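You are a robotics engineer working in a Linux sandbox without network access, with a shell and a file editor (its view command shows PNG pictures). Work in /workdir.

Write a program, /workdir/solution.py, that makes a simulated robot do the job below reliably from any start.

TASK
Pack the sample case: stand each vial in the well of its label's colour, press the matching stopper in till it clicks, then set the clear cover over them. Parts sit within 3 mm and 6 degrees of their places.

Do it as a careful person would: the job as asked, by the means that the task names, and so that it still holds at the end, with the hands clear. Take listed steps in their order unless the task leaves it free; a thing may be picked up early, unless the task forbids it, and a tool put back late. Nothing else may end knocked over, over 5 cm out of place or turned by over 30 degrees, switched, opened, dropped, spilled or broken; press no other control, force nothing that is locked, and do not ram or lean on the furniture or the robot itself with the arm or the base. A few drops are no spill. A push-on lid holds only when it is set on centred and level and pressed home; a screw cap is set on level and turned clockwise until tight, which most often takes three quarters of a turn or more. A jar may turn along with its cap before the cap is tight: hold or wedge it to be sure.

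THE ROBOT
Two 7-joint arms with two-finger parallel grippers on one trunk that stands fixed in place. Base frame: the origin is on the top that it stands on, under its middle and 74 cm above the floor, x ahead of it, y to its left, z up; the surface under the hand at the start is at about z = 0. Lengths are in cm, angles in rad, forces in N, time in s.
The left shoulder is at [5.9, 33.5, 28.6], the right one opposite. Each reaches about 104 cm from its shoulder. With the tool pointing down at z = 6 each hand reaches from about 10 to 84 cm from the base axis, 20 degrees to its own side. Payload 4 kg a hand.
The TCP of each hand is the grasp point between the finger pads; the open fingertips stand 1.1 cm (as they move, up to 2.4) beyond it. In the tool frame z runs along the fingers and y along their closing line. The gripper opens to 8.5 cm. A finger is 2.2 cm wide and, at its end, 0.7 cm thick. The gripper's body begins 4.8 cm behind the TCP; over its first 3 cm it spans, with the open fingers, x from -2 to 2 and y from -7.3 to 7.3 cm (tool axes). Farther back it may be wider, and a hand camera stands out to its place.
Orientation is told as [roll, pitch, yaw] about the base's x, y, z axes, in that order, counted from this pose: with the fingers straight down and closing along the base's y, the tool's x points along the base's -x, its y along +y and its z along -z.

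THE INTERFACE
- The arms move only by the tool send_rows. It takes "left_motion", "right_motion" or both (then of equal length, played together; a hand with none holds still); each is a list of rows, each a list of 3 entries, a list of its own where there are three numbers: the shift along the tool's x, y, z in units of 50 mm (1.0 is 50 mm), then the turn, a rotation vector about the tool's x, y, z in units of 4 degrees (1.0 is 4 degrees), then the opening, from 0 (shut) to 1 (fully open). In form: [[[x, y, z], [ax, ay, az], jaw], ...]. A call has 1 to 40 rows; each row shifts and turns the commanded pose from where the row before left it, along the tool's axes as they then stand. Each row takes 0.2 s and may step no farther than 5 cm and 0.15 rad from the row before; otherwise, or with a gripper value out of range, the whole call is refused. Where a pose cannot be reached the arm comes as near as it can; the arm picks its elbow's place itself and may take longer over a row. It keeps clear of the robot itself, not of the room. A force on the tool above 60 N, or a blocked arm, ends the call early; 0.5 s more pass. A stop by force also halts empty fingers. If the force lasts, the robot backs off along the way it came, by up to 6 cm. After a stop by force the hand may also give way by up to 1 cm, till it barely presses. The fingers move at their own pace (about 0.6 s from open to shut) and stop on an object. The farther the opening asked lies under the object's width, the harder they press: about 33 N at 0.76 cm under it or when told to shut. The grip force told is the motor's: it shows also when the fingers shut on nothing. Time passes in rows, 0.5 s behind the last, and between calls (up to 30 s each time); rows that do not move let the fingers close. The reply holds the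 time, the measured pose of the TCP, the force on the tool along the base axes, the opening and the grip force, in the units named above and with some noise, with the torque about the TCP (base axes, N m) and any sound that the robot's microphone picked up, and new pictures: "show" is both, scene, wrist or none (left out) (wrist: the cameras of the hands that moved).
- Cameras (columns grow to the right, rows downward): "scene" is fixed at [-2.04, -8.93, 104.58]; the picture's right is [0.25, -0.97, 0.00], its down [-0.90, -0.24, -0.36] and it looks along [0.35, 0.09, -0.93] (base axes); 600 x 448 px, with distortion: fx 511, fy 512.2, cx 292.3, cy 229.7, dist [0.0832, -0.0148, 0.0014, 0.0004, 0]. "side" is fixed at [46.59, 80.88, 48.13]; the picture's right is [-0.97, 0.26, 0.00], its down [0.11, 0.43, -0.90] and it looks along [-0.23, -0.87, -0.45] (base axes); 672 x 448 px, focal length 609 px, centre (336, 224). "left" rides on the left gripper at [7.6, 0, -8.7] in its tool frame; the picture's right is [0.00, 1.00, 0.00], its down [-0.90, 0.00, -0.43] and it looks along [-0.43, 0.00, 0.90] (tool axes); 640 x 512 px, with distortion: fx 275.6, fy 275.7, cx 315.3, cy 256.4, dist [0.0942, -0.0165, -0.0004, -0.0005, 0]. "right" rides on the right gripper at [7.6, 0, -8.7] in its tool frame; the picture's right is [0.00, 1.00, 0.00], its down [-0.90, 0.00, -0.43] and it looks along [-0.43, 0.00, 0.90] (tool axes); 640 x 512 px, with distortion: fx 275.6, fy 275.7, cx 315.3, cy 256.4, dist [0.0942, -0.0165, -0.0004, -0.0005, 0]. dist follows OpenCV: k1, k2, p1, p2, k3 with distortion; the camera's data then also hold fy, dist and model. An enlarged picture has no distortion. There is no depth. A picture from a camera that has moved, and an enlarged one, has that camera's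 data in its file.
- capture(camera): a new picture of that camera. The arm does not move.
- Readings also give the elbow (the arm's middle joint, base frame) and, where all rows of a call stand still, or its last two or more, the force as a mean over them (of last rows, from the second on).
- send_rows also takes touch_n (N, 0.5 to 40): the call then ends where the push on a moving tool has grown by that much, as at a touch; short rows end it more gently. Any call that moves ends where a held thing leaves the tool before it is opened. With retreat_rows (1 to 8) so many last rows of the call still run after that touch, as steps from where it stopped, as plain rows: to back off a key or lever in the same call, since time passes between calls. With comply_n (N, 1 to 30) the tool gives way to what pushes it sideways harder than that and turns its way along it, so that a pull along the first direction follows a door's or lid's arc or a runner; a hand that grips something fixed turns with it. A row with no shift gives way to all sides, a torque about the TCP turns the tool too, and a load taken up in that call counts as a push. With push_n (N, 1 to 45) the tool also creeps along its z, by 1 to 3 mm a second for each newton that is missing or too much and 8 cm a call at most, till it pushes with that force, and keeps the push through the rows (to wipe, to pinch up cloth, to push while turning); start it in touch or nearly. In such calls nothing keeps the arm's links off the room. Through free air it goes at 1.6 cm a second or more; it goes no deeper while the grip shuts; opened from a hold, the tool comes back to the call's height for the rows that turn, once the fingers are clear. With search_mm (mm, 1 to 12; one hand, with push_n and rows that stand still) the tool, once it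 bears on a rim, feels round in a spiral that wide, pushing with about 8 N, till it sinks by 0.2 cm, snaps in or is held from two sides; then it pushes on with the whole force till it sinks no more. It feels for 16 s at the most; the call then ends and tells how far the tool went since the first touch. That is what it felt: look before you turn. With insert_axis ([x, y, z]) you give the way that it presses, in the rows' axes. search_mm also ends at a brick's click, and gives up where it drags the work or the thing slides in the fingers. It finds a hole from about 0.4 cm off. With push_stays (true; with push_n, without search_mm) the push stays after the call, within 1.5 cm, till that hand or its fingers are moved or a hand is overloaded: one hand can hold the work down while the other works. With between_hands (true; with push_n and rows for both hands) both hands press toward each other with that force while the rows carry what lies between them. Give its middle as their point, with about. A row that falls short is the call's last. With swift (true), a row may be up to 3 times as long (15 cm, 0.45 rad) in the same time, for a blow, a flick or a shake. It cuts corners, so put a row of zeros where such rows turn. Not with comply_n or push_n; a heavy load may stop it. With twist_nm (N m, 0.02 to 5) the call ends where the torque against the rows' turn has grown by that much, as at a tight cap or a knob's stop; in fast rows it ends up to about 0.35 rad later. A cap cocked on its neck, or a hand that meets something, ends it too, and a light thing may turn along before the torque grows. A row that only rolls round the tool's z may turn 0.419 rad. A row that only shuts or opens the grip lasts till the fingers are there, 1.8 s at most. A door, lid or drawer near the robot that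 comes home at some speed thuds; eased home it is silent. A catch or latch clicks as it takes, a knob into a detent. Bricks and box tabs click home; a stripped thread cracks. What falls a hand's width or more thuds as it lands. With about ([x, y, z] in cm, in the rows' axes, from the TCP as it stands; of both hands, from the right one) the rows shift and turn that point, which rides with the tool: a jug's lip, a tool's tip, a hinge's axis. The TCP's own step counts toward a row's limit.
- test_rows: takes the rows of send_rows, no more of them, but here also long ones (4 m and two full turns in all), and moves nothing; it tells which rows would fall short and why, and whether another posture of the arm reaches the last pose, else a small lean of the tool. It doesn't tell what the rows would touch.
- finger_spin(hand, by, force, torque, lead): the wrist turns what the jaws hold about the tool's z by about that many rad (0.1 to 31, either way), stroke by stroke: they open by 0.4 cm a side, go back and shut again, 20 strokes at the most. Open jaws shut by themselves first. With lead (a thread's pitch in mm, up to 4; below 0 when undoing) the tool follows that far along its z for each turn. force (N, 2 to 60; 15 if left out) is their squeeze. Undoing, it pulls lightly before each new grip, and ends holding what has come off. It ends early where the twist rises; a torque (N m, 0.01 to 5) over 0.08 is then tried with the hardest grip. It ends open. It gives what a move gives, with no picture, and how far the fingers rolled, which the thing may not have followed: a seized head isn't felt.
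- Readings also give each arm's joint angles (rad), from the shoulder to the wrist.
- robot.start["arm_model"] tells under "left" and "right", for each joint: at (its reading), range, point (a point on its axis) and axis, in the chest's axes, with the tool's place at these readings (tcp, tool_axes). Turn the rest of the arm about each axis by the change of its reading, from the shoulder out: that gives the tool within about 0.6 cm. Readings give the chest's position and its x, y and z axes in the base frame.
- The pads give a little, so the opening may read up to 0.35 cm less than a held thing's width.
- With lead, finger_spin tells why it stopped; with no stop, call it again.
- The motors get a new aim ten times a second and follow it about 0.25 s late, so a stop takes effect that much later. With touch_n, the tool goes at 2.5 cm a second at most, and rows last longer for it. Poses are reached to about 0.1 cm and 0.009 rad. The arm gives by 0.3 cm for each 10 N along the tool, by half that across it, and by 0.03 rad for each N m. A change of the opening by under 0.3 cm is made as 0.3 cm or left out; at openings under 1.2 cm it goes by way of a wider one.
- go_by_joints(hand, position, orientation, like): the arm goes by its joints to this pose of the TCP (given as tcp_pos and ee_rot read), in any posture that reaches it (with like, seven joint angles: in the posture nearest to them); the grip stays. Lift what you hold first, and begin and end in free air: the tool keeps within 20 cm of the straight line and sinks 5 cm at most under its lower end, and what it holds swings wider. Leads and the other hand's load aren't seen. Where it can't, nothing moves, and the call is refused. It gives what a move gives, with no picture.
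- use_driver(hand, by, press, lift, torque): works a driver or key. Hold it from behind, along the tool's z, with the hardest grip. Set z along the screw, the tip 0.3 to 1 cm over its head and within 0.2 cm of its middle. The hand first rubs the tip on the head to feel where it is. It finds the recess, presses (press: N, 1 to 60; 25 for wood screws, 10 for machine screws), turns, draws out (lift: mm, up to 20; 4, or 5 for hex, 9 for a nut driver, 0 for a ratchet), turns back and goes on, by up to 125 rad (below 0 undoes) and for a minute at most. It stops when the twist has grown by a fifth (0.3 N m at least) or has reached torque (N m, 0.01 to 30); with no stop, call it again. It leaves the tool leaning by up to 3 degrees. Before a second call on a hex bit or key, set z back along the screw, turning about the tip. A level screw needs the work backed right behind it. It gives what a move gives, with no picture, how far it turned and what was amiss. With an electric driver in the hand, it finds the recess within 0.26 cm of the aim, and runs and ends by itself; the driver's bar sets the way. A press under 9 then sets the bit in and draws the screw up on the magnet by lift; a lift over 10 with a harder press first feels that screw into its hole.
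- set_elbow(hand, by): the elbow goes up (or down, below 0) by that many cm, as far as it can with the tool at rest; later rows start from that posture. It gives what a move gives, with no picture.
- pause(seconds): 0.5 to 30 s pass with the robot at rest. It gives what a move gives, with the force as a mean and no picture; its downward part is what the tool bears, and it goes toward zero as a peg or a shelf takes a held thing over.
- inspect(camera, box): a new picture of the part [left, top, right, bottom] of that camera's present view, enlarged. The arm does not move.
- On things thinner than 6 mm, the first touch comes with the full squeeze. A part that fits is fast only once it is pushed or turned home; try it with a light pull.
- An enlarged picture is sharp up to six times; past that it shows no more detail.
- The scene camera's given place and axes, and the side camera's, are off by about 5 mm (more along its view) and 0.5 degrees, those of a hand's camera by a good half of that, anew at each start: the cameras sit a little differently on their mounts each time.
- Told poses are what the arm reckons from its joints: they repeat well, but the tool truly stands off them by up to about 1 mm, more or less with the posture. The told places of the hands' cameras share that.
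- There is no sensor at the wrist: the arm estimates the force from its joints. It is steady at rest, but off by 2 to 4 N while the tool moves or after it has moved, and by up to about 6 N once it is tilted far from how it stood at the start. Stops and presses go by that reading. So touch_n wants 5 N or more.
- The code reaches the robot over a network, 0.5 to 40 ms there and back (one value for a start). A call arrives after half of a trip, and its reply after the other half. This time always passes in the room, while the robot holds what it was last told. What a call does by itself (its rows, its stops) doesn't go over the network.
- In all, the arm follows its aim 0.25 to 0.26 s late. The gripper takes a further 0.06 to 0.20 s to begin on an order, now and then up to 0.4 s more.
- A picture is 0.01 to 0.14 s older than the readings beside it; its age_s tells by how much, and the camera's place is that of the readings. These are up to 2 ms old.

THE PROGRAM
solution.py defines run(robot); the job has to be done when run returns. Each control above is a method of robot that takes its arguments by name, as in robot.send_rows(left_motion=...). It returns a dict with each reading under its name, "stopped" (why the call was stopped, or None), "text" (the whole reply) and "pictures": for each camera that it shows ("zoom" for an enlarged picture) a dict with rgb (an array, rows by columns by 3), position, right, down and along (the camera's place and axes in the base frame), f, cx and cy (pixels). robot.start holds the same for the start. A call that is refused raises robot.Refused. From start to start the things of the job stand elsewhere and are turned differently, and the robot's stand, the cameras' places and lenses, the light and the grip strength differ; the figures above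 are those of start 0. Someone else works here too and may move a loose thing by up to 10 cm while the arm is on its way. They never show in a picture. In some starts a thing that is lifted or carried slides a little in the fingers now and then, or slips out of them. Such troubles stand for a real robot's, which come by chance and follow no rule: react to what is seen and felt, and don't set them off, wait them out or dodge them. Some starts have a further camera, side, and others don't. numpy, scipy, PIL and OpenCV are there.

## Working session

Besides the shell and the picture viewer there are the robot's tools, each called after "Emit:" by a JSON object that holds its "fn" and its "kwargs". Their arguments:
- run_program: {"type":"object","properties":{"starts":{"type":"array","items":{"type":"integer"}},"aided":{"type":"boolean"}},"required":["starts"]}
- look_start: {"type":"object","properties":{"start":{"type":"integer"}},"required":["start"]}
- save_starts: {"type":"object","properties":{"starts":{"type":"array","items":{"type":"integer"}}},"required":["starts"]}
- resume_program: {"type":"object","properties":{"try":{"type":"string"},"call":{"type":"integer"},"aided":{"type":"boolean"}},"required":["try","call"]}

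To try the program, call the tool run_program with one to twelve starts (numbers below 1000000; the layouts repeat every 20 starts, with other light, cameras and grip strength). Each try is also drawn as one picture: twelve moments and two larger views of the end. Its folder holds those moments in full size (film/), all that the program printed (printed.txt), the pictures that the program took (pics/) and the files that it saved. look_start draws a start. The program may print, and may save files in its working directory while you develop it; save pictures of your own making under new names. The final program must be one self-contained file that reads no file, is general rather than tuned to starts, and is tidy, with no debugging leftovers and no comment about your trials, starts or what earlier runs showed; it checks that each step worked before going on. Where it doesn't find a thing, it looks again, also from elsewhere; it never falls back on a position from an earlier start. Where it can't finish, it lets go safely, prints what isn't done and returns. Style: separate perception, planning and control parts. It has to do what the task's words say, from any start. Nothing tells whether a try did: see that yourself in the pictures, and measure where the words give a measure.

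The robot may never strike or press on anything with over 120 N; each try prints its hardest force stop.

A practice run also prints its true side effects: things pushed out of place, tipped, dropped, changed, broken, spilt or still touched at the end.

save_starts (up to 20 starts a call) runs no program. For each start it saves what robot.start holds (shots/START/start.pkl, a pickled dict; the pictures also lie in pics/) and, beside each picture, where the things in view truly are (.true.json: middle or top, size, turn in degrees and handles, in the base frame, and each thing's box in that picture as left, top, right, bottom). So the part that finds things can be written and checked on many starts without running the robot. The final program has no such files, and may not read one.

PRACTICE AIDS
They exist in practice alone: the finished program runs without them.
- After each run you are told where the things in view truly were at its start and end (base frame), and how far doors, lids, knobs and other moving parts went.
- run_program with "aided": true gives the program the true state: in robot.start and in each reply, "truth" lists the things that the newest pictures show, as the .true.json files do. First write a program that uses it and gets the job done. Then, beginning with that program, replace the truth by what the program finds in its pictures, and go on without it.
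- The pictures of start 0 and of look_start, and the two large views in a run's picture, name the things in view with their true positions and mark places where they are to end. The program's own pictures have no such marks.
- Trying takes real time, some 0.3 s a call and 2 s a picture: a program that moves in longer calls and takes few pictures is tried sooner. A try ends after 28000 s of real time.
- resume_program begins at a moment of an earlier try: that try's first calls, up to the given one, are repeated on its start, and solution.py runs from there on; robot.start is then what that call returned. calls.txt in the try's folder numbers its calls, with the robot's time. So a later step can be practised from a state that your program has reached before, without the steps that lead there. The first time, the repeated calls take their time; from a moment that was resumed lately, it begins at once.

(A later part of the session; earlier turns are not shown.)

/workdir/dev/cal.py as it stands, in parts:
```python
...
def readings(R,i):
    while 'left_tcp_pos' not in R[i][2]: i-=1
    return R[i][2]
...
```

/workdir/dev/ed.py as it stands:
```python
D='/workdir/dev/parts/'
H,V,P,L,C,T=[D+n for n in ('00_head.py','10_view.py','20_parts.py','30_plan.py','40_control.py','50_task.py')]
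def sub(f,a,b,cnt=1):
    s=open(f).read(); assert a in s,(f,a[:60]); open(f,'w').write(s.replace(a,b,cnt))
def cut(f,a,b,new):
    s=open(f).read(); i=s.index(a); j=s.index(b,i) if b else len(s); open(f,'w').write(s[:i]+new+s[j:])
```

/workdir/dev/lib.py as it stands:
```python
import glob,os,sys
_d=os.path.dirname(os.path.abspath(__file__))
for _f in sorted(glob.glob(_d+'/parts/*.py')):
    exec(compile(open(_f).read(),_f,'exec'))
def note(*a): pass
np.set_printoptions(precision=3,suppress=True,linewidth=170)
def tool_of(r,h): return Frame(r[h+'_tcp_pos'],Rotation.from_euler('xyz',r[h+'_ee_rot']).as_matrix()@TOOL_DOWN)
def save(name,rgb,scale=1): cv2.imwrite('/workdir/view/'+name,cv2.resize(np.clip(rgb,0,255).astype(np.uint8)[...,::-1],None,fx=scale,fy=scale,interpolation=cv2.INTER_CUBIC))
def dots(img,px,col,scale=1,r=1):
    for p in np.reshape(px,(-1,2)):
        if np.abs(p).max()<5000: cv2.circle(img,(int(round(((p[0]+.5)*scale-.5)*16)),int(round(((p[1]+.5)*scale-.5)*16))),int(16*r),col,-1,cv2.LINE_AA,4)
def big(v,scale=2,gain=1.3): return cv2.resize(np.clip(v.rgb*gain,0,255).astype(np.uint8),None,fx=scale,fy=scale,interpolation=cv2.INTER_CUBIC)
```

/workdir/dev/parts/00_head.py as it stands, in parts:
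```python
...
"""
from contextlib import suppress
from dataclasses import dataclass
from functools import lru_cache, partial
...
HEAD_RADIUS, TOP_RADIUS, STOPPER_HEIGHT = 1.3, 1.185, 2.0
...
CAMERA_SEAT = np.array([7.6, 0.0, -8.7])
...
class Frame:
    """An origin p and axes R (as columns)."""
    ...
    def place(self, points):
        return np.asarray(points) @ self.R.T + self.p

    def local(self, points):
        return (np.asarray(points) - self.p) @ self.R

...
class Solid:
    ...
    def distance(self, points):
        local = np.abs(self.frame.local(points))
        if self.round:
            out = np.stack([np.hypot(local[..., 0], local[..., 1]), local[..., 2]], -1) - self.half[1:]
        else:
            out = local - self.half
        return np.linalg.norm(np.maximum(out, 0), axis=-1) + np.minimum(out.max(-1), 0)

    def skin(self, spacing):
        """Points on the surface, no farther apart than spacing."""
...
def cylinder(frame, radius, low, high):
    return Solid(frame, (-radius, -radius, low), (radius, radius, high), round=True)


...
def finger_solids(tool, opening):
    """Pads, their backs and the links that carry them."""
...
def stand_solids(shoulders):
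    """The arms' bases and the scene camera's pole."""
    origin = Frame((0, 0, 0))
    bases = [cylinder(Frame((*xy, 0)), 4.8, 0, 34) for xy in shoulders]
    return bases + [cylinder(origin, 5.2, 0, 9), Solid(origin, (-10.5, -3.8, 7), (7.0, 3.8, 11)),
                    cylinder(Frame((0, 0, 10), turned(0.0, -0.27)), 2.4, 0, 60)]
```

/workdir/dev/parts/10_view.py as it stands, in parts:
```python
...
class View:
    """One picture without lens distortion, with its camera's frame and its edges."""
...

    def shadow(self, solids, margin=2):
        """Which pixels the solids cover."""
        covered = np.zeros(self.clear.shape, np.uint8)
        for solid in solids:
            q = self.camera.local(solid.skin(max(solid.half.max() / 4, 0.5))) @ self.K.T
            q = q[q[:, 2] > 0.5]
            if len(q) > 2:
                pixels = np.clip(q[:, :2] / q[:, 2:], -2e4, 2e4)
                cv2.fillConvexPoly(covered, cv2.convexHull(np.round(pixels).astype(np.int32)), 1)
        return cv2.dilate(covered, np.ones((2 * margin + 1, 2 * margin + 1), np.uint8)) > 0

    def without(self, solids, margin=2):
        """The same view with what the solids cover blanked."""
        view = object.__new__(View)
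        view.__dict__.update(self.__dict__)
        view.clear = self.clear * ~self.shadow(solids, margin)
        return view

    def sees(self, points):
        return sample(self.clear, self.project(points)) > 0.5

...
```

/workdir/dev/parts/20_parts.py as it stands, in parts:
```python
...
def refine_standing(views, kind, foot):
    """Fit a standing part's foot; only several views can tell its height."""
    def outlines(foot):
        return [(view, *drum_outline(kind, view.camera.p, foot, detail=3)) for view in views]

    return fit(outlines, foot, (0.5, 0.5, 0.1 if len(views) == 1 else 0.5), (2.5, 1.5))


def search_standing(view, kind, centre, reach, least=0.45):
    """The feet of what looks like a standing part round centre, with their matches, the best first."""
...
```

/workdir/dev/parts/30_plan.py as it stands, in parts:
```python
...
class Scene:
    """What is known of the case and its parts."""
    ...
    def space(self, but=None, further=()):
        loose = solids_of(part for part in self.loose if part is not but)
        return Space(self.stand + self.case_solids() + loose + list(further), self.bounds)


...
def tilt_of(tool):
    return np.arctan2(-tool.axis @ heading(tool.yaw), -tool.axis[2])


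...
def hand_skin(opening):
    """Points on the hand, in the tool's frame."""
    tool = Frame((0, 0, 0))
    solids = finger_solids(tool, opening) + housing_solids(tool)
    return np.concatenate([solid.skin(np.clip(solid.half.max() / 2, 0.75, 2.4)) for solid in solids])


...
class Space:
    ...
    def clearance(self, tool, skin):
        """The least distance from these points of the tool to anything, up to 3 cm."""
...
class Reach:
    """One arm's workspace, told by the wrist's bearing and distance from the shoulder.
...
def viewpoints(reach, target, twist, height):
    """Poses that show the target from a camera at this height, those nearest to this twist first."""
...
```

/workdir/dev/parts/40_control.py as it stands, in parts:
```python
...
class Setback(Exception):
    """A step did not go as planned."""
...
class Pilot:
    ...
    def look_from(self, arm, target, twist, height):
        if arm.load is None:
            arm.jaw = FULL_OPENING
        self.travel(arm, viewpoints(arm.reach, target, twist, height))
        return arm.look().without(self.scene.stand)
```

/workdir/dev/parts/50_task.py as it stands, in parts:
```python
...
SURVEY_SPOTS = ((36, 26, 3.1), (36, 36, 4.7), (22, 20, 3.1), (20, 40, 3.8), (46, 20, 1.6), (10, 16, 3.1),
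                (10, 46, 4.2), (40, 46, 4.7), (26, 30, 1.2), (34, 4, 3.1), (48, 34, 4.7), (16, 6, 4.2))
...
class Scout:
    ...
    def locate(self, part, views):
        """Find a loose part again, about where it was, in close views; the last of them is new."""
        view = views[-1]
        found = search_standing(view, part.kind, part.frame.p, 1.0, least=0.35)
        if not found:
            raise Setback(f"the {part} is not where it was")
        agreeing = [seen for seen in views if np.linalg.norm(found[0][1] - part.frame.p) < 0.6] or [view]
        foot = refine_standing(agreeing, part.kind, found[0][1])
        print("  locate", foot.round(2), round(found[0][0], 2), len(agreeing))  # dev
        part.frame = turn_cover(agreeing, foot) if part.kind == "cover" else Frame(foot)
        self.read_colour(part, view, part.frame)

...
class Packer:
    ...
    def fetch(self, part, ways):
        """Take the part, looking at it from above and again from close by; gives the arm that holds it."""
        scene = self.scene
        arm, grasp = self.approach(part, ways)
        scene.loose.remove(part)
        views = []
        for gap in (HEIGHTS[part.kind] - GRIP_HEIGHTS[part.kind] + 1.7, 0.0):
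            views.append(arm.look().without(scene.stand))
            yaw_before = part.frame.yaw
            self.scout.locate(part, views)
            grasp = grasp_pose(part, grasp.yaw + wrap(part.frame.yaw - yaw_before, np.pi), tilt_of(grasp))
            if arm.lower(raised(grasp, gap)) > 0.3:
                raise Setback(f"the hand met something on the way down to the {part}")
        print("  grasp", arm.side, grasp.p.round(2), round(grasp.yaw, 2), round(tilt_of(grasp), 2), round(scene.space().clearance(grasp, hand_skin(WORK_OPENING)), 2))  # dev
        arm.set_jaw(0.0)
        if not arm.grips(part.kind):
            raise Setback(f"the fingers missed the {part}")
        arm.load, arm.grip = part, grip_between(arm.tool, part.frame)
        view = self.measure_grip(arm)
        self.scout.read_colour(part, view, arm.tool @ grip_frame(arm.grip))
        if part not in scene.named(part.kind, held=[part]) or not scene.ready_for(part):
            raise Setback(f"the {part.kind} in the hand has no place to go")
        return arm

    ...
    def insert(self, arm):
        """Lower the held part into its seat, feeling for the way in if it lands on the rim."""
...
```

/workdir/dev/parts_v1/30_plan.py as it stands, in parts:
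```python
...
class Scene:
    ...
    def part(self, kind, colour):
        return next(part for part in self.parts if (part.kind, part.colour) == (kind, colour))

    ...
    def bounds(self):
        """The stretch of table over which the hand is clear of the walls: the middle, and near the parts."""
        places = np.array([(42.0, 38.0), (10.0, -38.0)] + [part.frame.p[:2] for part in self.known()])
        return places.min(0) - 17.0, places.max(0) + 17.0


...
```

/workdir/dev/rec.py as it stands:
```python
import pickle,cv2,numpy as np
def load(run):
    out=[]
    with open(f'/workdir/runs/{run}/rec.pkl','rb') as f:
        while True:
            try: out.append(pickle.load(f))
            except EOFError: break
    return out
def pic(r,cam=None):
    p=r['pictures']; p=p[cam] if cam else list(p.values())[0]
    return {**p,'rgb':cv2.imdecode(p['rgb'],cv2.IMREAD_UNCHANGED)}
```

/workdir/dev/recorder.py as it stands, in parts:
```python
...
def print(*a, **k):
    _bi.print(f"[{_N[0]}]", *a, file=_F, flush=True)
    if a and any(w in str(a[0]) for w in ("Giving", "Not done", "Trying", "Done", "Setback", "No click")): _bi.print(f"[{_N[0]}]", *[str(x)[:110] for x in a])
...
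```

```bash
cd /workdir; sed -n 244,305p runs/008_start2/log.txt | cut -c1-220; cat dev/recorder.py
```

```text
[301]   case [31.21 -4.04  0.  ] -1.0674 0.79
[301]   seated (0.79, array([ 0.05, -0.03,  0.03]))
[301] orange stopper 418.9 3.1
[303]   elbow right [0.281, 0.199, 0.637, 1.758, -0.12, 1.225, -0.757] [14.49, -31.21, 69.79] [ 42.08 -41.94  28.1 ]
[304]      -> right [-0.204, 0.183, 0.052, 1.742, -0.01, 1.216, -0.885] [13.38, -35.11, 69.89] [ 42.12 -41.99  28.07]
[307]   locate [  9.33 -40.69   0.04] 0.8 1
[307]   colour [('orange', 0.0), ('red', 15.6)]
[309]   locate [  9.92 -41.36   0.02] 0.51 1
[309]   colour [('orange', 0.1), ('red', 13.2)]
[310]   grasp right [ 10.66 -42.24   3.47] 2.27 -0.6 1.44
[311] Setback: the fingers missed the orange stopper.
[312]    stopped: stopped in row 3 (right hand): the held thing left the tool; the commanded pose is now the measured one
[312] Trying again: the right arm was stopped on its way.
[319] found stopper [  8.82 -39.76   0.15] -0.0 [('orange', 0.0), ('red', 15.7)]
[319] orange stopper 443.8 3.04
[322]   locate [  8.97 -39.94   0.16] 0.75 1
[322]   colour [('orange', 0.0), ('red', 15.8)]
[324] Setback: the orange stopper is not where it was.
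[331] found stopper [  8.78 -39.65  -0.06] -0.0 [('orange', 0.0), ('red', 15.1)]
[331] orange stopper 459.5 3.02
[333]    stopped: stopped in row 12 (right hand): the arm was blocked (arm near the robot's body); the commanded pose is now the measured one
[333] Setback: no hand gets to the orange stopper.
[333] orange stopper 463.3 6.0
[338]   locate [  8.86 -39.69  -0.01] 0.75 1
[338]   colour [('orange', 0.0), ('red', 15.1)]
[340] Setback: the orange stopper is not where it was.
[347] found stopper [  8.8  -39.64  -0.03] -0.0 [('orange', 0.0), ('red', 15.0)]
[347] orange stopper 476.4 3.02
[349]    stopped: stopped in row 12 (right hand): the arm was blocked (arm near the robot's body); the commanded pose is now the measured one
[349] Setback: no hand gets to the orange stopper.
[349] orange stopper 480.0 6.0
[354]   locate [  8.85 -39.68   0.02] 0.77 1
[354]   colour [('orange', 0.0), ('red', 16.0)]
[356] Setback: the orange stopper is not where it was.
[363] found stopper [  8.83 -39.65  -0.01] -0.0 [('orange', 0.0), ('red', 14.9)]
[363] orange stopper 493.2 3.02
[366]   locate [  8.84 -39.71   0.05] 0.76 1
[366]   colour [('orange', 0.0), ('red', 15.3)]
[368] Setback: the orange stopper is not where it was.
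[375] found stopper [  8.83 -39.65   0.  ] -0.0 [('orange', 0.0), ('red', 14.6)]
[375] orange stopper 508.7 3.02
[378]   locate [  8.86 -39.73   0.06] 0.75 1
[378]   colour [('orange', 0.0), ('red', 15.4)]
[380] Setback: the orange stopper is not where it was.
[387] found stopper [  8.78 -39.66  -0.04] -0.0 [('orange', 0.0), ('red', 15.1)]
[387] orange stopper 524.1 3.02
[390]   locate [  9.07 -39.91  -0.05] 0.72 1
[390]   colour [('orange', 0.0), ('red', 16.0)]
[392]   locate [  9.66 -40.61  -0.08] 0.42 1
[392]   colour [('orange', 0.1), ('red', 14.0)]
[393]   grasp right [ 10.41 -41.5    3.47] 2.27 -0.6 2.19
[394] Setback: the fingers missed the orange stopper.
[406] found stopper [  8.41 -38.93   0.02] -0.0 [('orange', 0.1), ('red', 14.2)]
[406] orange stopper 554.1 6.33
[410]    stopped: stopped in row 12 (right hand): the arm was blocked (arm near the robot's body); the commanded pose is now the measured one
[410] Setback: no hand gets to the orange stopper.
[410] orange stopper 564.1 9.32
[412] Setback: no hand gets to the orange stopper.
[412] orange stopper 564.1 12.32
[414] Setback: no hand gets to the orange stopper.
[416] Not done: orange stopper, clear cover.


# ---- development recorder (not part of the final program)
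import pickle as _pk, builtins as _bi, traceback as _tb, time as _time
_real_run = run
_F = None
_N = [0]
def print(*a, **k):
    _bi.print(f"[{_N[0]}]", *a, file=_F, flush=True)
    if a and any(w in str(a[0]) for w in ("Giving", "Not done", "Trying", "Done", "Setback", "No click")): _bi.print(f"[{_N[0]}]", *[str(x)[:110] for x in a])
def note(*a):
    with open('notes.pkl','ab') as f: _pk.dump((_N[0],)+a,f)
class _Rec:
    def __init__(s, robot):
        s._r = robot; s.start = robot.start; s.Refused = robot.Refused; s._f = open('rec.pkl', 'wb'); s._put('start', {}, robot.start)
    def _put(s, name, kw, r):
        if isinstance(r, dict):
            r = dict(r); r['pictures'] = {c: {**p, 'rgb': cv2.imencode('.png', np.ascontiguousarray(p['rgb']), [cv2.IMWRITE_PNG_COMPRESSION, 1])[1]} for c, p in r.get('pictures', {}).items()}
        _pk.dump((name, kw, r), s._f); s._f.flush()
    def __getattr__(s, name):
        def call(**kw):
            _N[0] += 1
            try: r = getattr(s._r, name)(**kw)
            except s.Refused as e: s._put(name, kw, str(e)); print('REFUSED', name, e); raise
            s._put(name, kw, r)
            if r.get('stopped') and 'as much as was asked' not in r['stopped']: print('   stopped:', r['stopped'])
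            if r.get('heard'): print('   heard:', r['heard'])
            return r
        return call
def run(robot):
    global _F
    _F = open('log.txt', 'w'); np.set_printoptions(suppress=True, linewidth=200); t = _time.time()
    try: _real_run(_Rec(robot))
    except Exception: _bi.print(_tb.format_exc()); _bi.print(_tb.format_exc(), file=_F)
    _bi.print('real', round(_time.time() - t), 'calls', _N[0]); _F.close()
```

```bash
cd /workdir; cat > /tmp/a.py <<'E'
import sys; sys.path.insert(0,'/workdir/dev')
from cal import *
R=load('008_start2')
for i in list(range(299,313))+list(range(330,341))+list(range(346,357)):
    n,k,r=R[i]
    if isinstance(r,dict) and 'right_tcp_pos' in r and n!='capture':
        print(i,n,len(k.get('right_motion',[])),r['right_tcp_pos'],r['right_ee_rot'],r['right_joint angles'],r['right_elbow'],r['stopped'])
    else: print(i,n,len(k.get('right_motion',[])), str({a:b for a,b in r.items() if a not in('pictures','truth','text')})[:200] if n=='test_rows' else '')
E
python3 /tmp/a.py
```

```text
299 send_rows 0 [42.08, -41.94, 28.1] [0.003, 0.003, 1.998] [0.281, 0.199, 0.637, 1.758, -0.12, 1.225, -0.757] [14.49, -31.21, 69.79] None
300 send_rows 0 [42.08, -41.94, 28.1] [0.003, 0.003, 1.998] [0.281, 0.199, 0.637, 1.758, -0.12, 1.225, -0.757] [14.49, -31.21, 69.79] None
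301 capture 0 
302 test_rows 0 {'stopped': None, 'every row is in reach': ''}
303 send_rows 0 [42.08, -41.94, 28.1] [0.003, 0.003, 1.998] [0.281, 0.199, 0.637, 1.758, -0.12, 1.225, -0.757] [14.49, -31.21, 69.79] None
304 go_by_joints 0 [42.12, -41.99, 28.07] [0.0, 0.0, 1.999] [-0.204, 0.183, 0.052, 1.742, -0.01, 1.216, -0.885] [13.38, -35.11, 69.89] None
305 test_rows 16 {'stopped': None, 'every row is in reach': ''}
306 send_rows 14 [9.93, -41.53, 12.53] [0.0, -0.597, 2.271] [-0.796, 0.384, 0.22, 2.412, 0.005, 0.946, 0.148] [16.72, -44.7, 67.6] None
307 capture 0 
308 send_rows 14 [10.04, -41.62, 5.78] [0.0, -0.599, 2.262] [-0.831, 0.627, 0.188, 2.452, -0.051, 0.667, 0.19] [22.32, -51.71, 62.61] None
309 capture 0 
310 send_rows 7 [10.71, -42.24, 3.48] [0.0, -0.601, 2.27] [-0.833, 0.712, 0.169, 2.428, -0.07, 0.606, 0.195] [24.2, -53.81, 60.29] None
311 send_rows 3 [10.74, -42.25, 3.54] [0.0, -0.602, 2.27] [-0.833, 0.712, 0.169, 2.426, -0.07, 0.611, 0.195] [24.1, -53.81, 60.4] None
312 send_rows 7 [10.75, -42.29, 7.28] [0.0, -0.594, 2.271] [-0.813, 0.572, 0.197, 2.423, -0.04, 0.747, 0.178] [21.43, -50.0, 63.91] stopped in row 3 (right hand): the held thing left the tool; the commanded pose is now the measured one
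330 send_rows 17 [20.08, -35.4, 25.94] [0.007, -0.501, -2.756] [-0.157, 0.054, -0.288, 2.11, 0.143, 1.466, 0.204] [8.0, -33.9, 70.59] None
331 capture 0 
332 test_rows 17 {'stopped': None, 'every row is in reach': ''}
333 send_rows 15 [10.11, -40.54, 14.06] [-0.002, -0.599, 2.367] [-0.749, 0.321, 0.159, 2.416, 0.033, 1.004, 0.113] [15.41, -42.51, 68.5] stopped in row 12 (right hand): the arm was blocked (arm near the robot's body); the commanded pose is now the measured one
334 test_rows 7 {'stopped': None, 'right hand would fall short': "row 2 (row 2: the arm would meet the robot's body; short by 0.8 cm and 0.07 rad; another posture of the arm reaches the last pose)"}
335 test_rows 8 {'stopped': None, 'right hand would fall short': "row 3, 5, 6, 7, 8 (row 3: the arm would meet the robot's body; short by 0.6 cm and 0.052 rad; another posture of the arm reaches the last pose)"}
336 test_rows 10 {'stopped': None, 'every row is in reach': ''}
337 send_rows 8 [9.37, -40.66, 12.5] [0.0, -0.601, 2.099] [-0.888, 0.379, 0.248, 2.436, -0.038, 0.937, 0.138] [15.52, -45.51, 67.6] None
338 capture 0 
339 send_rows 14 [9.45, -40.68, 5.76] [0.0, -0.6, 2.091] [-0.935, 0.628, 0.204, 2.482, -0.117, 0.646, 0.202] [20.29, -53.29, 62.61] None
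340 capture 0 
346 send_rows 11 [19.94, -35.14, 26.04] [0.005, -0.499, -2.75] [-0.168, 0.049, -0.307, 2.11, 0.14, 1.47, 0.202] [7.79, -33.9, 70.61] None
347 capture 0 
348 test_rows 17 {'stopped': None, 'every row is in reach': ''}
349 send_rows 15 [10.21, -40.47, 14.01] [0.0, -0.602, 2.365] [-0.756, 0.326, 0.147, 2.414, 0.033, 1.002, 0.106] [15.5, -42.69, 68.42] stopped in row 12 (right hand): the arm was blocked (arm near the robot's body); the commanded pose is now the measured one
350 test_rows 7 {'stopped': None, 'right hand would fall short': "row 2 (row 2: the arm would meet the robot's body; short by 1.2 cm and 0.105 rad; another posture of the arm reaches the last pose)"}
351 test_rows 8 {'stopped': None, 'right hand would fall short': "row 2, 3 (row 2: the arm would meet the robot's body; short by 0.7 cm and 0.035 rad; another posture of the arm reaches the last pose)"}
352 test_rows 10 {'stopped': None, 'every row is in reach': ''}
353 send_rows 8 [9.42, -40.65, 12.49] [0.002, -0.604, 2.096] [-0.895, 0.38, 0.236, 2.435, -0.038, 0.939, 0.129] [15.39, -45.7, 67.61] None
354 capture 0 
355 send_rows 14 [9.44, -40.69, 5.75] [-0.007, -0.595, 2.101] [-0.946, 0.623, 0.194, 2.485, -0.11, 0.639, 0.202] [20.0, -53.29, 62.7] None
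356 capture 0 
```

```bash
cd /workdir; cat > /tmp/a.py <<'E'
import sys; sys.path.insert(0,'/workdir/dev')
from cal import *
R=load('008_start2')
st=stand_solids([(5.9,33.5),(5.9,-33.5)])
print(R[0][2]['arm_model']['right']['point'],R[0][2]['chest position'])
def poses(i):
    t=tool_of(readings(R,i-1),'right'); out=[]
    for s,a,j in R[i][1]['right_motion']:
        t=t@Frame(np.array(s)*5,Rotation.from_rotvec(np.array(a)*4,degrees=True).as_matrix()); out.append(t)
    return out
sk=hand_skin(3.6)
for i in (306,333,334,335,337,339,410):
    print(i,R[i][0],R[i][2].get('stopped'),R[i][2].get('right hand would fall short'))
    for k,t in enumerate(poses(i)):
        pts=t.place(sk); d=st[1].distance(pts)
        print('   ',k+1,t.p,round(t.yaw,2),round(tilt_of(t),2),'r',round(np.hypot(t.p[0]-5.9,t.p[1]+33.5),1),'clr',d.min().round(2),sk[d.argmin()])
E
python3 /tmp/a.py
```

```text
[[6.0, -33.0, -12.83], [5.95, -33.54, 0.0], [12.56, -34.78, 19.95], [18.87, -34.87, 40.03], [34.85, -22.14, 35.87], [43.14, -15.91, 33.7], [43.16, -15.86, 16.95]] [-0.02, -0.0, 28.57]
306 send_rows None None
    1 [ 42.12 -41.99  28.07] 2.0 0.0 r 37.2 clr 25.83 [-1.9  7.  -4.7]
    2 [ 39.274 -42.628  26.396] 2.03 -0.07 r 34.6 clr 23.72 [-1.9  7.  -4.7]
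    3 [ 36.163 -43.083  24.722] 2.06 -0.13 r 31.7 clr 21.47 [-1.9  7.  -4.7]
    4 [ 32.821 -43.356  23.047] 2.09 -0.2 r 28.7 clr 19.12 [-1.9  7.  -4.7]
    5 [ 29.284 -43.453  21.373] 2.12 -0.27 r 25.4 clr 16.72 [-5.3  2.5 -8. ]
    6 [ 25.591 -43.382  19.699] 2.15 -0.33 r 22.0 clr 13.93 [-5.3  2.5 -8. ]
    7 [ 21.78  -43.152  18.025] 2.18 -0.4 r 18.6 clr 11.06 [-1.1  2.5  2.4]
    8 [ 17.89  -42.773  16.35 ] 2.21 -0.47 r 15.2 clr 7.83 [-1.1  2.5  2.4]
    9 [ 13.959 -42.256  14.676] 2.24 -0.53 r 11.9 clr 4.94 [-1.1  1.8  2.4]
    10 [ 10.026 -41.616  13.002] 2.27 -0.6 r 9.1 clr 1.81 [-1.1 -1.8  2.4]
    11 [ 10.026 -41.616  13.002] 2.27 -0.6 r 9.1 clr 1.81 [-1.1 -1.8  2.4]
    12 [ 10.026 -41.616  12.738] 2.27 -0.6 r 9.1 clr 1.81 [-1.1 -1.8  2.4]
    13 [ 10.026 -41.616  12.474] 2.27 -0.6 r 9.1 clr 1.81 [-1.1 -1.8  2.4]
    14 [ 10.026 -41.616  12.474] 2.27 -0.6 r 9.1 clr 1.81 [-1.1 -1.8  2.4]
333 send_rows stopped in row 12 (right hand): the arm was blocked (arm near the robot's body); the commanded pose is now the measured one None
    1 [ 20.08 -35.4   25.94] -2.75 -0.5 r 14.3 clr 6.48 [-1.1 -2.5  2.4]
    2 [ 19.123 -36.551  24.652] -2.88 -0.51 r 13.6 clr 5.78 [-1.1 -2.5  2.4]
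    3 [ 18.124 -37.681  23.365] -3.0 -0.52 r 12.9 clr 5.16 [-1.1 -2.5  2.4]
    4 [ 17.047 -38.631  22.077] -3.13 -0.53 r 12.3 clr 4.54 [-1.1 -2.5  2.4]
    5 [ 15.92  -39.398  20.789] 3.03 -0.54 r 11.6 clr 3.94 [-1.1 -2.5  2.4]
    6 [ 14.77  -39.985  19.502] 2.9 -0.55 r 11.0 clr 3.35 [-1.1 -2.5  2.4]
    7 [ 13.625 -40.397  18.214] 2.77 -0.56 r 10.4 clr 2.77 [-1.1 -2.5  2.4]
    8 [ 12.507 -40.644  16.927] 2.65 -0.57 r 9.7 clr 2.21 [-1.1 -2.5  2.4]
    9 [ 11.439 -40.74   15.639] 2.52 -0.58 r 9.1 clr 1.68 [-1.1 -2.5  2.4]
    10 [ 10.441 -40.698  14.351] 2.4 -0.59 r 8.5 clr 1.18 [-1.1 -2.5  2.4]
    11 [  9.529 -40.538  13.064] 2.27 -0.6 r 7.9 clr 0.66 [-1.1 -1.8  2.4]
    12 [  9.529 -40.538  13.064] 2.27 -0.6 r 7.9 clr 0.66 [-1.1 -1.8  2.4]
    13 [  9.529 -40.538  12.769] 2.27 -0.6 r 7.9 clr 0.66 [-1.1 -1.8  2.4]
    14 [  9.529 -40.538  12.474] 2.27 -0.6 r 7.9 clr 0.66 [-1.1 -1.8  2.4]
    15 [  9.529 -40.538  12.474] 2.27 -0.6 r 7.9 clr 0.66 [-1.1 -1.8  2.4]
334 test_rows None row 2 (row 2: the arm would meet the robot's body; short by 0.8 cm and 0.07 rad; another posture of the arm reaches the last pose)
    1 [ 10.11 -40.54  14.06] 2.37 -0.6 r 8.2 clr 0.88 [-1.1 -1.8  2.4]
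    2 [  9.529 -40.538  13.006] 2.27 -0.6 r 7.9 clr 0.66 [-1.1 -1.8  2.4]
    3 [  9.529 -40.538  12.474] 2.27 -0.6 r 7.9 clr 0.66 [-1.1 -1.8  2.4]
    4 [  9.529 -40.538  10.224] 2.27 -0.6 r 7.9 clr 0.66 [-1.1 -1.8  2.4]
    5 [  9.529 -40.538   7.974] 2.27 -0.6 r 7.9 clr 0.66 [-1.1 -1.8  2.4]
    6 [  9.529 -40.538   5.724] 2.27 -0.6 r 7.9 clr 0.66 [-1.1 -1.8  2.4]
    7 [  9.529 -40.538   3.474] 2.27 -0.6 r 7.9 clr 0.66 [-1.1 -1.8  2.4]
335 test_rows None row 3, 5, 6, 7, 8 (row 3: the arm would meet the robot's body; short by 0.6 cm and 0.052 rad; another posture of the arm reaches the last pose)
    1 [ 10.11 -40.54  14.06] 2.37 -0.6 r 8.2 clr 0.88 [-1.1 -1.8  2.4]
    2 [  9.712 -40.659  13.533] 2.33 -0.6 r 8.1 clr 0.78 [-1.1 -1.8  2.4]
    3 [  9.529 -40.538  13.006] 2.27 -0.6 r 7.9 clr 0.66 [-1.1 -1.8  2.4]
    4 [  9.529 -40.538  12.474] 2.27 -0.6 r 7.9 clr 0.66 [-1.1 -1.8  2.4]
    5 [  9.529 -40.538  10.224] 2.27 -0.6 r 7.9 clr 0.66 [-1.1 -1.8  2.4]
    6 [  9.529 -40.538   7.974] 2.27 -0.6 r 7.9 clr 0.66 [-1.1 -1.8  2.4]
    7 [  9.529 -40.538   5.724] 2.27 -0.6 r 7.9 clr 0.66 [-1.1 -1.8  2.4]
    8 [  9.529 -40.538   3.474] 2.27 -0.6 r 7.9 clr 0.66 [-1.1 -1.8  2.4]
337 send_rows None None
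    1 [ 10.11 -40.54  14.06] 2.37 -0.6 r 8.2 clr 0.88 [-1.1 -1.8  2.4]
    2 [  9.822 -40.589  13.709] 2.28 -0.6 r 8.1 clr 0.88 [-1.1 -1.8  2.4]
    3 [  9.584 -40.616  13.358] 2.18 -0.6 r 8.0 clr 0.92 [-1.1 -1.8  2.4]
    4 [  9.364 -40.654  13.006] 2.09 -0.6 r 7.9 clr 0.99 [-1.1 -1.8  2.4]
    5 [  9.364 -40.654  13.006] 2.09 -0.6 r 7.9 clr 0.99 [-1.1 -1.8  2.4]
    6 [  9.364 -40.654  12.74 ] 2.09 -0.6 r 7.9 clr 0.99 [-1.1 -1.8  2.4]
    7 [  9.364 -40.654  12.474] 2.09 -0.6 r 7.9 clr 0.99 [-1.1 -1.8  2.4]
    8 [  9.364 -40.654  12.474] 2.09 -0.6 r 7.9 clr 0.99 [-1.1 -1.8  2.4]
339 send_rows None None
    1 [  9.441 -40.69   12.2  ] 2.09 -0.6 r 8.0 clr 1.07 [-1.1 -1.8  2.4]
    2 [  9.441 -40.69   11.706] 2.09 -0.6 r 8.0 clr 1.07 [-1.1 -1.8  2.4]
    3 [  9.441 -40.69   11.211] 2.09 -0.6 r 8.0 clr 1.07 [-1.1 -1.8  2.4]
    4 [  9.441 -40.69   10.717] 2.09 -0.6 r 8.0 clr 1.07 [-1.1 -1.8  2.4]
    5 [  9.441 -40.69   10.223] 2.09 -0.6 r 8.0 clr 1.07 [-1.1 -1.8  2.4]
    6 [  9.441 -40.69    9.729] 2.09 -0.6 r 8.0 clr 1.07 [-1.1 -1.8  2.4]
    7 [  9.441 -40.69    9.234] 2.09 -0.6 r 8.0 clr 1.07 [-1.1 -1.8  2.4]
    8 [  9.441 -40.69    8.74 ] 2.09 -0.6 r 8.0 clr 1.07 [-1.1 -1.8  2.4]
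    9 [  9.441 -40.69    8.246] 2.09 -0.6 r 8.0 clr 1.07 [-1.1 -1.8  2.4]
    10 [  9.441 -40.69    7.751] 2.09 -0.6 r 8.0 clr 1.07 [-1.1 -1.8  2.4]
    11 [  9.441 -40.69    7.257] 2.09 -0.6 r 8.0 clr 1.07 [-1.1 -1.8  2.4]
    12 [  9.441 -40.69    6.763] 2.09 -0.6 r 8.0 clr 1.07 [-1.1 -1.8  2.4]
    13 [  9.441 -40.69    6.269] 2.09 -0.6 r 8.0 clr 1.07 [-1.1 -1.8  2.4]
    14 [  9.441 -40.69    5.774] 2.09 -0.6 r 8.0 clr 1.07 [-1.1 -1.8  2.4]
410 send_rows stopped in row 12 (right hand): the arm was blocked (arm near the robot's body); the commanded pose is now the measured one None
    1 [ 41.97 -42.05  27.97] 2.9 0.0 r 37.1 clr 27.04 [-5.3  0.  -8. ]
    2 [ 38.276 -43.453  26.464] 2.83 -0.07 r 33.9 clr 24.4 [-5.3  0.  -8. ]
    3 [ 34.53  -44.541  24.957] 2.77 -0.15 r 30.7 clr 21.84 [-5.3  0.  -8. ]
    4 [ 30.813 -45.205  23.451] 2.71 -0.22 r 27.5 clr 19.34 [-5.3  0.  -8. ]
    5 [ 27.175 -45.459  21.944] 2.64 -0.3 r 24.4 clr 16.91 [-5.3  0.  -8. ]
    6 [ 23.663 -45.328  20.438] 2.58 -0.38 r 21.3 clr 14.54 [-5.3  0.  -8. ]
    7 [ 20.318 -44.838  18.932] 2.52 -0.45 r 18.3 clr 11.52 [-1.1 -1.8  2.4]
    8 [ 17.18  -44.022  17.425] 2.46 -0.52 r 15.4 clr 8.46 [-1.1 -1.8  2.4]
    9 [ 14.28  -42.916  15.919] 2.39 -0.6 r 12.6 clr 5.5 [-1.1 -1.8  2.4]
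    10 [ 11.648 -41.56   14.412] 2.33 -0.68 r 9.9 clr 2.65 [-1.1 -1.8  2.4]
    11 [  9.304 -39.996  12.906] 2.27 -0.75 r 7.3 clr -0.07 [-1.1 -1.8  2.4]
    12 [  9.304 -39.996  12.906] 2.27 -0.75 r 7.3 clr -0.07 [-1.1 -1.8  2.4]
    13 [  9.304 -39.996  12.623] 2.27 -0.75 r 7.3 clr -0.07 [-1.1 -1.8  2.4]
    14 [  9.304 -39.996  12.341] 2.27 -0.75 r 7.3 clr -0.07 [-1.1 -1.8  2.4]
    15 [  9.304 -39.996  12.341] 2.27 -0.75 r 7.3 clr -0.07 [-1.1 -1.8  2.4]
```

```bash
cd /workdir; cat > /tmp/a.py <<'E'
import json,glob,numpy as np,pickle
np.set_printoptions(precision=0,suppress=True,linewidth=200)
for s in range(20):
    T={}
    for f in glob.glob(f'/workdir/shots/{s}/**/*.true.json',recursive=True):
        d=json.load(open(f)); d=d if isinstance(d,list) else d.get('things',d)
        for t in d: T[t['name']]=t
    if s==0: print(list(T))
    g=lambda w:np.array([t['centre'] for n,t in T.items() if w in n])
    st=g('stopper'); v=g('vial'); case=[t for n,t in T.items() if 'case' in n and 'cover' not in n][0]; cov=g('cover')
    print(s,'case',np.array(case['centre'][:2]),'cover',cov[0,:2] if len(cov) else None,'vials',v[:,:2].min(0),v[:,:2].max(0),'stop',st[:,:2].min(0),st[:,:2].max(0),'rbase %.1f'%np.hypot(st[:,0]-6,st[:,1]+33).min(),'rpole %.1f'%np.hypot(st[:,0],st[:,1]).min())
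E
python3 /tmp/a.py; grep -E "found|calib" runs/008_start9/log.txt | cut -c1-120
```

```text
['sample case', 'black vial', 'yellow vial', 'green vial', 'red vial', 'purple vial', 'orange vial', 'white vial', 'blue vial', 'case cover', 'black stopper', 'yellow stopper', 'green stopper', 'red stopper', 'purple stopper', 'orange stopper']
0 case [34. -6.] cover [ 45. -33.] vials [32. 12.] [47. 32.] stop [ 16. -41.] [ 47. -19.] rbase 12.8 rpole 29.1
1 case [ 30. -13.] cover [ 44. -43.] vials [36.  3.] [51. 24.] stop [ 12. -56.] [ 35. -28.] rbase 10.5 rpole 41.2
2 case [31. -4.] cover [ 42. -32.] vials [33. 14.] [49. 32.] stop [  9. -44.] [ 35. -21.] rbase 8.3 rpole 29.2
3 case [27. -4.] cover [ 44. -32.] vials [33. 12.] [51. 35.] stop [ 12. -41.] [ 36. -21.] rbase 13.5 rpole 24.2
4 case [29.  2.] cover [ 42. -22.] vials [31. 24.] [50. 42.] stop [ 15. -32.] [ 52. -12.] rbase 8.9 rpole 20.4
5 case [34. -2.] cover [ 40. -32.] vials [28. 16.] [42. 37.] stop [ 12. -45.] [ 30. -21.] rbase 13.6 rpole 23.8
6 case [32. -3.] cover [ 47. -36.] vials [31. 12.] [46. 34.] stop [ 16. -46.] [ 36. -19.] rbase 14.1 rpole 24.9
7 case [39.  3.] cover [ 42. -22.] vials [31. 23.] [46. 45.] stop [ 16. -32.] [ 52. -11.] rbase 16.6 rpole 22.3
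8 case [40. -1.] cover [ 42. -32.] vials [32. 16.] [51. 37.] stop [ 19. -47.] [ 33. -18.] rbase 14.4 rpole 31.4
9 case [ 32. -17.] cover [ 41. -48.] vials [27. -1.] [46. 20.] stop [  3. -58.] [ 32. -37.] rbase 10.7 rpole 43.4
10 case [39. -8.] cover [ 46. -36.] vials [34. 10.] [51. 26.] stop [ 15. -45.] [ 36. -24.] rbase 8.6 rpole 31.3
11 case [37. -5.] cover [ 43. -31.] vials [31. 13.] [46. 32.] stop [ 15. -42.] [ 34. -22.] rbase 10.6 rpole 32.0
12 case [ 28. -10.] cover [ 44. -42.] vials [28.  8.] [42. 27.] stop [  7. -49.] [ 40. -26.] rbase 8.6 rpole 37.2
13 case [38. -1.] cover [ 45. -29.] vials [34. 19.] [47. 40.] stop [ 13. -36.] [ 35. -16.] rbase 12.8 rpole 25.6
14 case [29. -4.] cover [ 47. -32.] vials [35. 12.] [48. 35.] stop [ 13. -45.] [ 40. -20.] rbase 10.0 rpole 38.8
15 case [23.  6.] cover [ 32. -22.] vials [25. 22.] [40. 44.] stop [  3. -31.] [ 42. -11.] rbase 8.7 rpole 11.4
16 case [24.  6.] cover [ 41. -25.] vials [28. 21.] [44. 43.] stop [ 12. -35.] [ 37. -10.] rbase 8.9 rpole 21.0
17 case [35. -4.] cover [ 46. -38.] vials [37. 13.] [50. 34.] stop [ 12. -46.] [ 37. -19.] rbase 10.0 rpole 25.9
18 case [ 33. -10.] cover [ 38. -37.] vials [29.  6.] [46. 29.] stop [  7. -46.] [ 29. -28.] rbase 9.7 rpole 34.4
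19 case [26.  5.] cover [ 38. -22.] vials [30. 23.] [44. 45.] stop [  8. -34.] [ 28. -14.] rbase 11.9 rpole 22.5
[11] calibration right [0.26 0.01 0.2 ] [ 32.29 -17.     0.  ] -0.02 [0.96, 0.97, 0.98] [214.10301208 210.07943726 205.2
[11] found stopper [ 19.94 -35.1    0.09] -0.0 [('white', 0.0), ('red', 30.0)]
[11] found stopper [ 30.28 -36.7    0.25] -0.0 [('green', 0.1), ('black', 22.4)]
[16] found vial [27.47 -1.48  0.59] -0.0 [('purple', 0.2), ('black', 13.2)]
[16] found stopper [ 31.08 -45.47   0.24] -0.0 [('red', 0.0), ('orange', 15.7)]
[19] found cover [ 40.96 -48.24   0.23] 1.582 []
[19] found stopper [ 31.25 -50.8    0.49] -0.0 [('blue', 0.0), ('purple', 20.6)]
[39] found stopper [  3.35 -43.2    0.09] -0.0 [('orange', 0.3), ('red', 13.0)]
[42] found vial [29.86 11.02  0.48] -0.0 [('red', 0.3), ('orange', 12.3)]
[42] found vial [31.79  3.15  0.42] -0.0 [('green', 1.6), ('black', 13.5)]
[61] calibration left [0.02 0.13 0.16] [ 32.34 -16.98   0.  ] -0.02 [0.95, 0.95, 0.95] [211.50637817 203.76403809 195.30
[64] found vial [44.67  7.44  0.45] -0.0 [('black', 0.0), ('red', 30.0)]
[67] found vial [35.91 12.63  0.33] -0.0 [('blue', 0.0), ('purple', 22.5)]
[67] found vial [45.48 15.37  0.38] -0.0 [('orange', 0.1), ('red', 17.4)]
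[67] found vial [37.89 16.97  0.33] -0.0 [('yellow', 0.1), ('orange', 22.4)]
[67] found vial [45.59 20.09  0.53] -0.0 [('white', 0.0), ('red', 30.0)]
[316] found stopper [  7.14 -54.25   0.08] -0.0 [('black', 0.0), ('red', 30.0)]
[364] found stopper [ 32.34 -56.95   0.53] -0.0 [('yellow', 0.0), ('orange', 23.8)]
```

```bash
cd /workdir; cat > /tmp/e.py <<'E'
import sys; sys.path.insert(0,'/workdir/dev')
from ed import *
sub(V,'''    def shadow(self, solids, margin=2):
        """Which pixels the solids cover."""
        covered = np.zeros(self.clear.shape, np.uint8)
        for solid in solids:
            q = self.camera.local(solid.skin(max(solid.half.max() / 4, 0.5))) @ self.K.T
            q = q[q[:, 2] > 0.5]
            if len(q) > 2:
                pixels = np.clip(q[:, :2] / q[:, 2:], -2e4, 2e4)
                cv2.fillConvexPoly(covered, cv2.convexHull(np.round(pixels).astype(np.int32)), 1)
        return cv2.dilate(covered, np.ones((2 * margin + 1, 2 * margin + 1), np.uint8)) > 0

    def without(self, solids, margin=2):
        """The same view with what the solids cover blanked."""
        view = object.__new__(View)
        view.__dict__.update(self.__dict__)
        view.clear = self.clear * ~self.shadow(solids, margin)
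        return view
''','''    def without(self, solids, margin=2, above=0.0):
        """The same view with what the solids cover blanked. What is lower than above may show in front of them."""
        covered = np.zeros(self.clear.shape, np.uint8)
        for solid in solids:
            points = np.maximum(solid.skin(max(solid.half.max() / 4, 0.5)), (-np.inf, -np.inf, above))
            q = self.camera.local(points) @ self.K.T
            q = q[q[:, 2] > 0.5]
            if len(q) > 2:
                pixels = np.clip(q[:, :2] / q[:, 2:], -2e4, 2e4)
                cv2.fillConvexPoly(covered, cv2.convexHull(np.round(pixels).astype(np.int32)), 1)
        view = copy(self)
        view.clear = self.clear * (cv2.dilate(covered, np.ones((2 * margin + 1,) * 2, np.uint8)) == 0)
        return view
''')
sub(H,'from contextlib import suppress\n','from collections import Counter\nfrom contextlib import suppress\nfrom copy import copy\n')
sub(H,'''    """The arms' bases and the scene camera's pole."""''','''    """The arms' bases, with the margin that the robot keeps from them, and the scene camera's pole."""''')
sub(H,'cylinder(Frame((*xy, 0)), 4.8, 0, 34)','cylinder(Frame((*xy, 0)), 5.4, 0, 34)')
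sub(C,'''        return arm.look().without(self.scene.stand)
''','''        return self.look(arm)

    def look(self, arm):
        return arm.look().without(self.scene.stand, above=STOPPER_HEIGHT + 0.8)
''')
sub(T,'views.append(arm.look().without(scene.stand))','views.append(self.pilot.look(arm))')
sub(T,'''        found = search_standing(view, part.kind, part.frame.p, 1.0, least=0.35)
        if not found:
            raise Setback(f"the {part} is not where it was")
        agreeing = [seen for seen in views if np.linalg.norm(found[0][1] - part.frame.p) < 0.6] or [view]
        foot = refine_standing(agreeing, part.kind, found[0][1])
        print("  locate", foot.round(2), round(found[0][0], 2), len(agreeing))  # dev
''','''        match, foot = (search_standing(view, part.kind, part.frame.p, 1.0, least=0.35) or [(0.0, part.frame.p)])[0]
        shifted = np.linalg.norm(foot - part.frame.p) > 0.6
        if match < (0.6 if shifted else 0.35):
            raise Setback(f"the {part} is not where it was")
        agreeing = [view] if shifted else views
        foot = refine_standing(agreeing, part.kind, foot)
        print("  locate", foot.round(2), round(match, 2), len(agreeing))  # dev
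''')
E
python3 /tmp/e.py; cat > dev/t_cover_spots.py <<'E'
import sys,json,glob,pickle; sys.path.insert(0,'/workdir/dev')
from lib import *
CAM=Frame(CAMERA_SEAT,np.array([[0,1,0],[-.9,0,-.43],[-.43,0,.9]]).T/np.array([1,.9974,.9974]))
base=View(dict(f=275.6,cx=315.3,cy=256.4,position=(0,0,0),right=(1,0,0),down=(0,1,0),along=(0,0,1),rgb=np.zeros((512,640,3)),dist=[.0942,-.0165,0,0,0]))
def layout(s):
    T={}
    for f in glob.glob(f'/workdir/shots/{s}/**/*.true.json',recursive=True):
        d=json.load(open(f)); d=d if isinstance(d,list) else d.get('things',d)
        for t in d: T[t['name']]=t
    return T
def view_at(tool,scene):
    v=copy(base); v.camera=tool@CAM
    return v.without(finger_solids(tool,8.5)).without(scene.stand,above=2.8)
def coverage(spots,sign,case_y,lim,pts):
    scene=Scene([(6,33),(6,-33)],[(42,20,28)]); scene.bounds[:,1]=(min(-55,-lim) if sign<0 else -55,max(55,lim) if sign>0 else 55)
    reach=Reach((6,33*sign,28.6)); space=scene.space(); slants=[]
    for x,y,tw in spots:
        tw=np.pi+sign*(tw-np.pi); tgt=np.array([x,case_y+sign*y])
        tool=next((p for p in viewpoints(reach,tgt,tw,30) if space.clearance(p,hand_skin(8.5))>.05),None)
        if tool is None: slants.append(np.full((len(pts),2),np.nan)); continue
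        v=view_at(tool,scene); ok=(np.linalg.norm(pts[:,:2]-v.camera.p[:2],axis=1)<30)
        for d in ((1.5,0,0),(-1.5,0,0),(0,1.5,0),(0,-1.5,0)): ok&=v.sees(pts+d)
        r=v.camera.p-pts; s=r[:,:2]/r[:,2:]; s[~ok]=np.nan; slants.append(s)
    return np.array(slants)
if __name__=='__main__':
    spots=eval(sys.argv[1]) if sys.argv[1:] else SURVEY_SPOTS
    for case_y,lim in ((6,55),(-4,55),(-10,59),(-17,65)):
        X,Y=np.meshgrid(np.arange(-2,58,3),np.arange(5,56,3)); pts=np.stack([X.ravel(),case_y-Y.ravel(),np.full(X.size,2.)],1)
        S=coverage(spots,-1,case_y,lim,pts); first=np.full(len(pts),99)
        for k in range(len(S))[::-1]:
            d=np.linalg.norm(S[:k+1]-S[k],axis=-1); first[(d>.35).any(0)]=k+1
        print(case_y,'usable',[int(np.isfinite(s).any()) for s in S])
        for row,y in zip(first.reshape(X.shape),Y[:,0]): print('%3d '%y,' '.join(' .' if v==99 else '%2d'%v for v in row))
E
python3 dev/t_cover_spots.py
```

```text
6 usable [1, 1, 1, 1, 1, 1, 0, 1, 1, 1, 1, 1]
  5   .  .  . 12  6  6  6  3  3  3  6 10 10 10 10  . 10 10 10 10
  8   .  .  . 12  6  6  6  3  3  3  3  6  6  9  9 10 10 10 10 10
 11   .  .  .  6  6  6  3  3  3  3  3  3  6  9  9  9  9 10 10 10
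 14   6  6  6  6  6  6  3  3  3  3  3  3  2  2  2  9  9 10 10 10
 17   6  6  6  6  6  6  6  6  5  2  2  2  2  2  2  2  9  9 10 10
 20  12 12  .  .  6  6  6  6  5  3  2  2  2  2  2  2  9  9 10  5
 23   .  .  .  .  6  6  6  6  3  3  2  2  2  2  2  2  3  9 10  5
 26   .  .  .  6  6  3  2  3  3  3  2  2  2  2  2  2  3  8  5  5
 29   .  6  6  6  4  3  2  2  3  2  2  2  2  2  2  2  2  2  2  5
 32   .  .  6  6  3  3  2  2  2  2  2  2  2  2  2  2  2  2  2  5
 35   .  .  .  .  .  3  2  2  2  2  2  2  2  2  2  2  2  2  2  2
 38   .  .  .  .  .  3  3  2  2  2  2  2  2  2  2  2  2  2  2  2
 41   .  .  .  .  .  8  3  3  2  2  8  3  3  2  2  2  2  2  2  2
 44   .  .  .  .  .  8  8  8  2  8  8  8  8  2  2  2  2  2  2  2
 47   .  .  .  .  9  9  8  8  8  8  8  8  2  2  2  2  2  2  2  8
 50   .  .  .  .  9  9  8  8  8  8  8  8  2  8  8  8  8  8  .  .
 53   .  .  .  .  .  9  9  9  .  .  .  .  .  .  .  .  .  .  .  .
-4 usable [1, 1, 1, 0, 1, 1, 0, 0, 1, 1, 1, 1]
  5  12 12 12  6  6  6  6  6  3  3  3 10 10 10 10 10 10  . 10  .
  8  12 12 12  6  6  6  6  6  3  3  3  6 10  5  5  5  5 10 10 10
 11  12 12 12  6  6  6  6  6  6  3  3  3  5  5  5  5  5 10 10 10
 14  12 12 12  6  6  6  6  6  5  5  3  2  2  2  5  5  5 10 10 10
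 17  12 12  .  6  6  6  6  6  5  5  3  2  2  2  2  2  2  9 10 10
 20   .  .  .  6  6  6  2  2  3  3  3  2  2  2  2  2  2  2  9 10
 23   .  .  .  .  6  3  2  2  2  3  3  2  2  2  2  2  2  5  9 11
 26   .  .  .  .  .  3  2  2  2  2  2  2  2  2  2  2  2  5  9 11
 29   .  .  .  .  .  3  2  2  2  2  2  2  2  2  2  2  2  5  9 11
 32   .  .  .  .  .  3  2  2  2  2  2  2  2  2  2  2  2  2  5  5
 35   .  .  .  .  9  9  2  2  2  2  2  2  2  2  2  2  2  2  5  5
 38   .  .  .  .  9  9  9  2  3  3  3  2  2  2  2  2  2  2  5  5
 41   .  .  .  .  .  9  9  .  9  9  3  2  2  2  2  2  2  2  5 11
 44   .  .  .  .  .  9  .  .  9  9  9  2  2  2  2  2  2  2  2 11
 47   .  .  .  .  .  .  .  .  .  9  2  2  2  2  2  2  2  2 11 11
 50   .  .  .  .  .  .  .  .  .  .  9  9  9  2  2  2  2  .  .  .
 53   .  .  .  .  .  .  .  .  .  .  .  .  .  .  .  .  .  .  .  .
-10 usable [1, 1, 1, 1, 1, 1, 0, 0, 1, 1, 1, 1]
  5   . 12 12 12  6  6  6 10 10  3  3  3 10 10 10 10 10 10  .  .
  8   . 12 12 12  6  6  6  6  6  5  3  3  5  5  5  5  5  5 10  .
 11   . 12 12  6  6  6  6  6  6  5  3  3  5  5  5  5  5  5 10 10
 14   .  . 12  6  6  6  6  6  5  5  5  3  2  2  2  5  5  5 10 10
 17   .  .  .  .  6  6  3  2  2  3  3  3  2  2  2  2  2  5 10 10
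 20   .  .  .  .  .  4  2  2  2  3  3  3  2  2  2  2  2  2  5 10
 23   .  .  .  .  .  3  2  2  2  2  3  3  2  2  2  2  2  2  5 11
 26   .  .  .  .  .  3  2  2  2  2  2  2  2  2  2  2  2  2  9 11
 29   .  .  .  .  3  3  2  2  2  2  2  2  2  2  2  2  2  5  9 11
 32   .  .  9  9  9  3  2  2  2  2  2  2  2  2  2  2  2  5  9 11
 35   .  9  9  9  9  3  2  3  3  3  2  2  2  2  2  2  2  2  5  5
 38   .  .  .  9  9  9  3  3  3  3  3  2  2  2  2  2  2  2  5  5
 41   .  .  .  .  .  .  .  3  3  3  2  2  2  2  2  2  2  5  5 11
 44   .  .  .  9  .  .  .  9  9  2  2  2  2  2  2  2  2 11 11 11
 47   .  .  .  .  .  .  .  9  4  4  2  2  2  2  2  2  2 11 11 11
 50   .  .  .  .  .  .  9  9  9  9  4  9  2  2  2  2  .  .  .  .
 53   .  .  .  .  .  .  .  .  .  .  .  .  .  .  .  .  .  .  .  .
-17 usable [1, 1, 1, 0, 1, 1, 0, 0, 1, 1, 1, 1]
  5   .  .  .  .  . 10 10 10 10 10  5  5  5 10 10 10 10 10  .  .
  8   .  .  .  .  . 10 10 10 10  5  5  5  5  5  5  5  5  5  5  .
 11   .  .  .  .  . 10 10  6  5  5  5  5  5  5  5  5  5  5  5  .
 14   .  .  .  .  . 12 10  6  5  2  5  5  5  5  2  5  5  5  5 11
 17   .  .  .  .  . 12  2  2  2  2  5  5  5  2  2  2  2  5  5 10
 20   .  .  .  .  .  3  2  2  2  2  2  5  5  2  2  2  2  2  5 11
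 23   .  .  .  . 12  3  2  2  2  2  2  5  2  2  2  2  2  2  5 11
 26   .  .  . 12 12  3  2  2  2  2  2  2  2  2  2  2  2  2  5  5
 29   .  .  . 12 12  3  2  2  2  2  2  2  2  2  2  2  2  2  9 11
 32   .  .  .  . 12  3  3  3  3  2  2  2  2  2  2  2  2  5  9  .
 35   .  .  .  .  .  3  3  3  3  3  2  2  2  2  2  2  2  9  9  .
 38   .  .  .  .  .  .  3  3  3  2  2  2  2  2  2  2  2  5  5 11
 41   .  .  .  .  .  .  .  2  2  2  2  2  2  2  2  2  5  5  5 11
 44   .  .  .  .  .  .  .  9  9  2  2  2  2  2  2  2  9 11 11 11
 47   .  .  .  .  .  .  .  .  9  9  2  2  2  2  2  2 11 11 11 11
 50   .  .  .  .  .  .  .  .  .  9  9  9  2  2  2  .  .  . 11 11
 53   .  .  .  .  .  .  .  .  .  .  .  .  .  .  .  .  .  .  .  .
```

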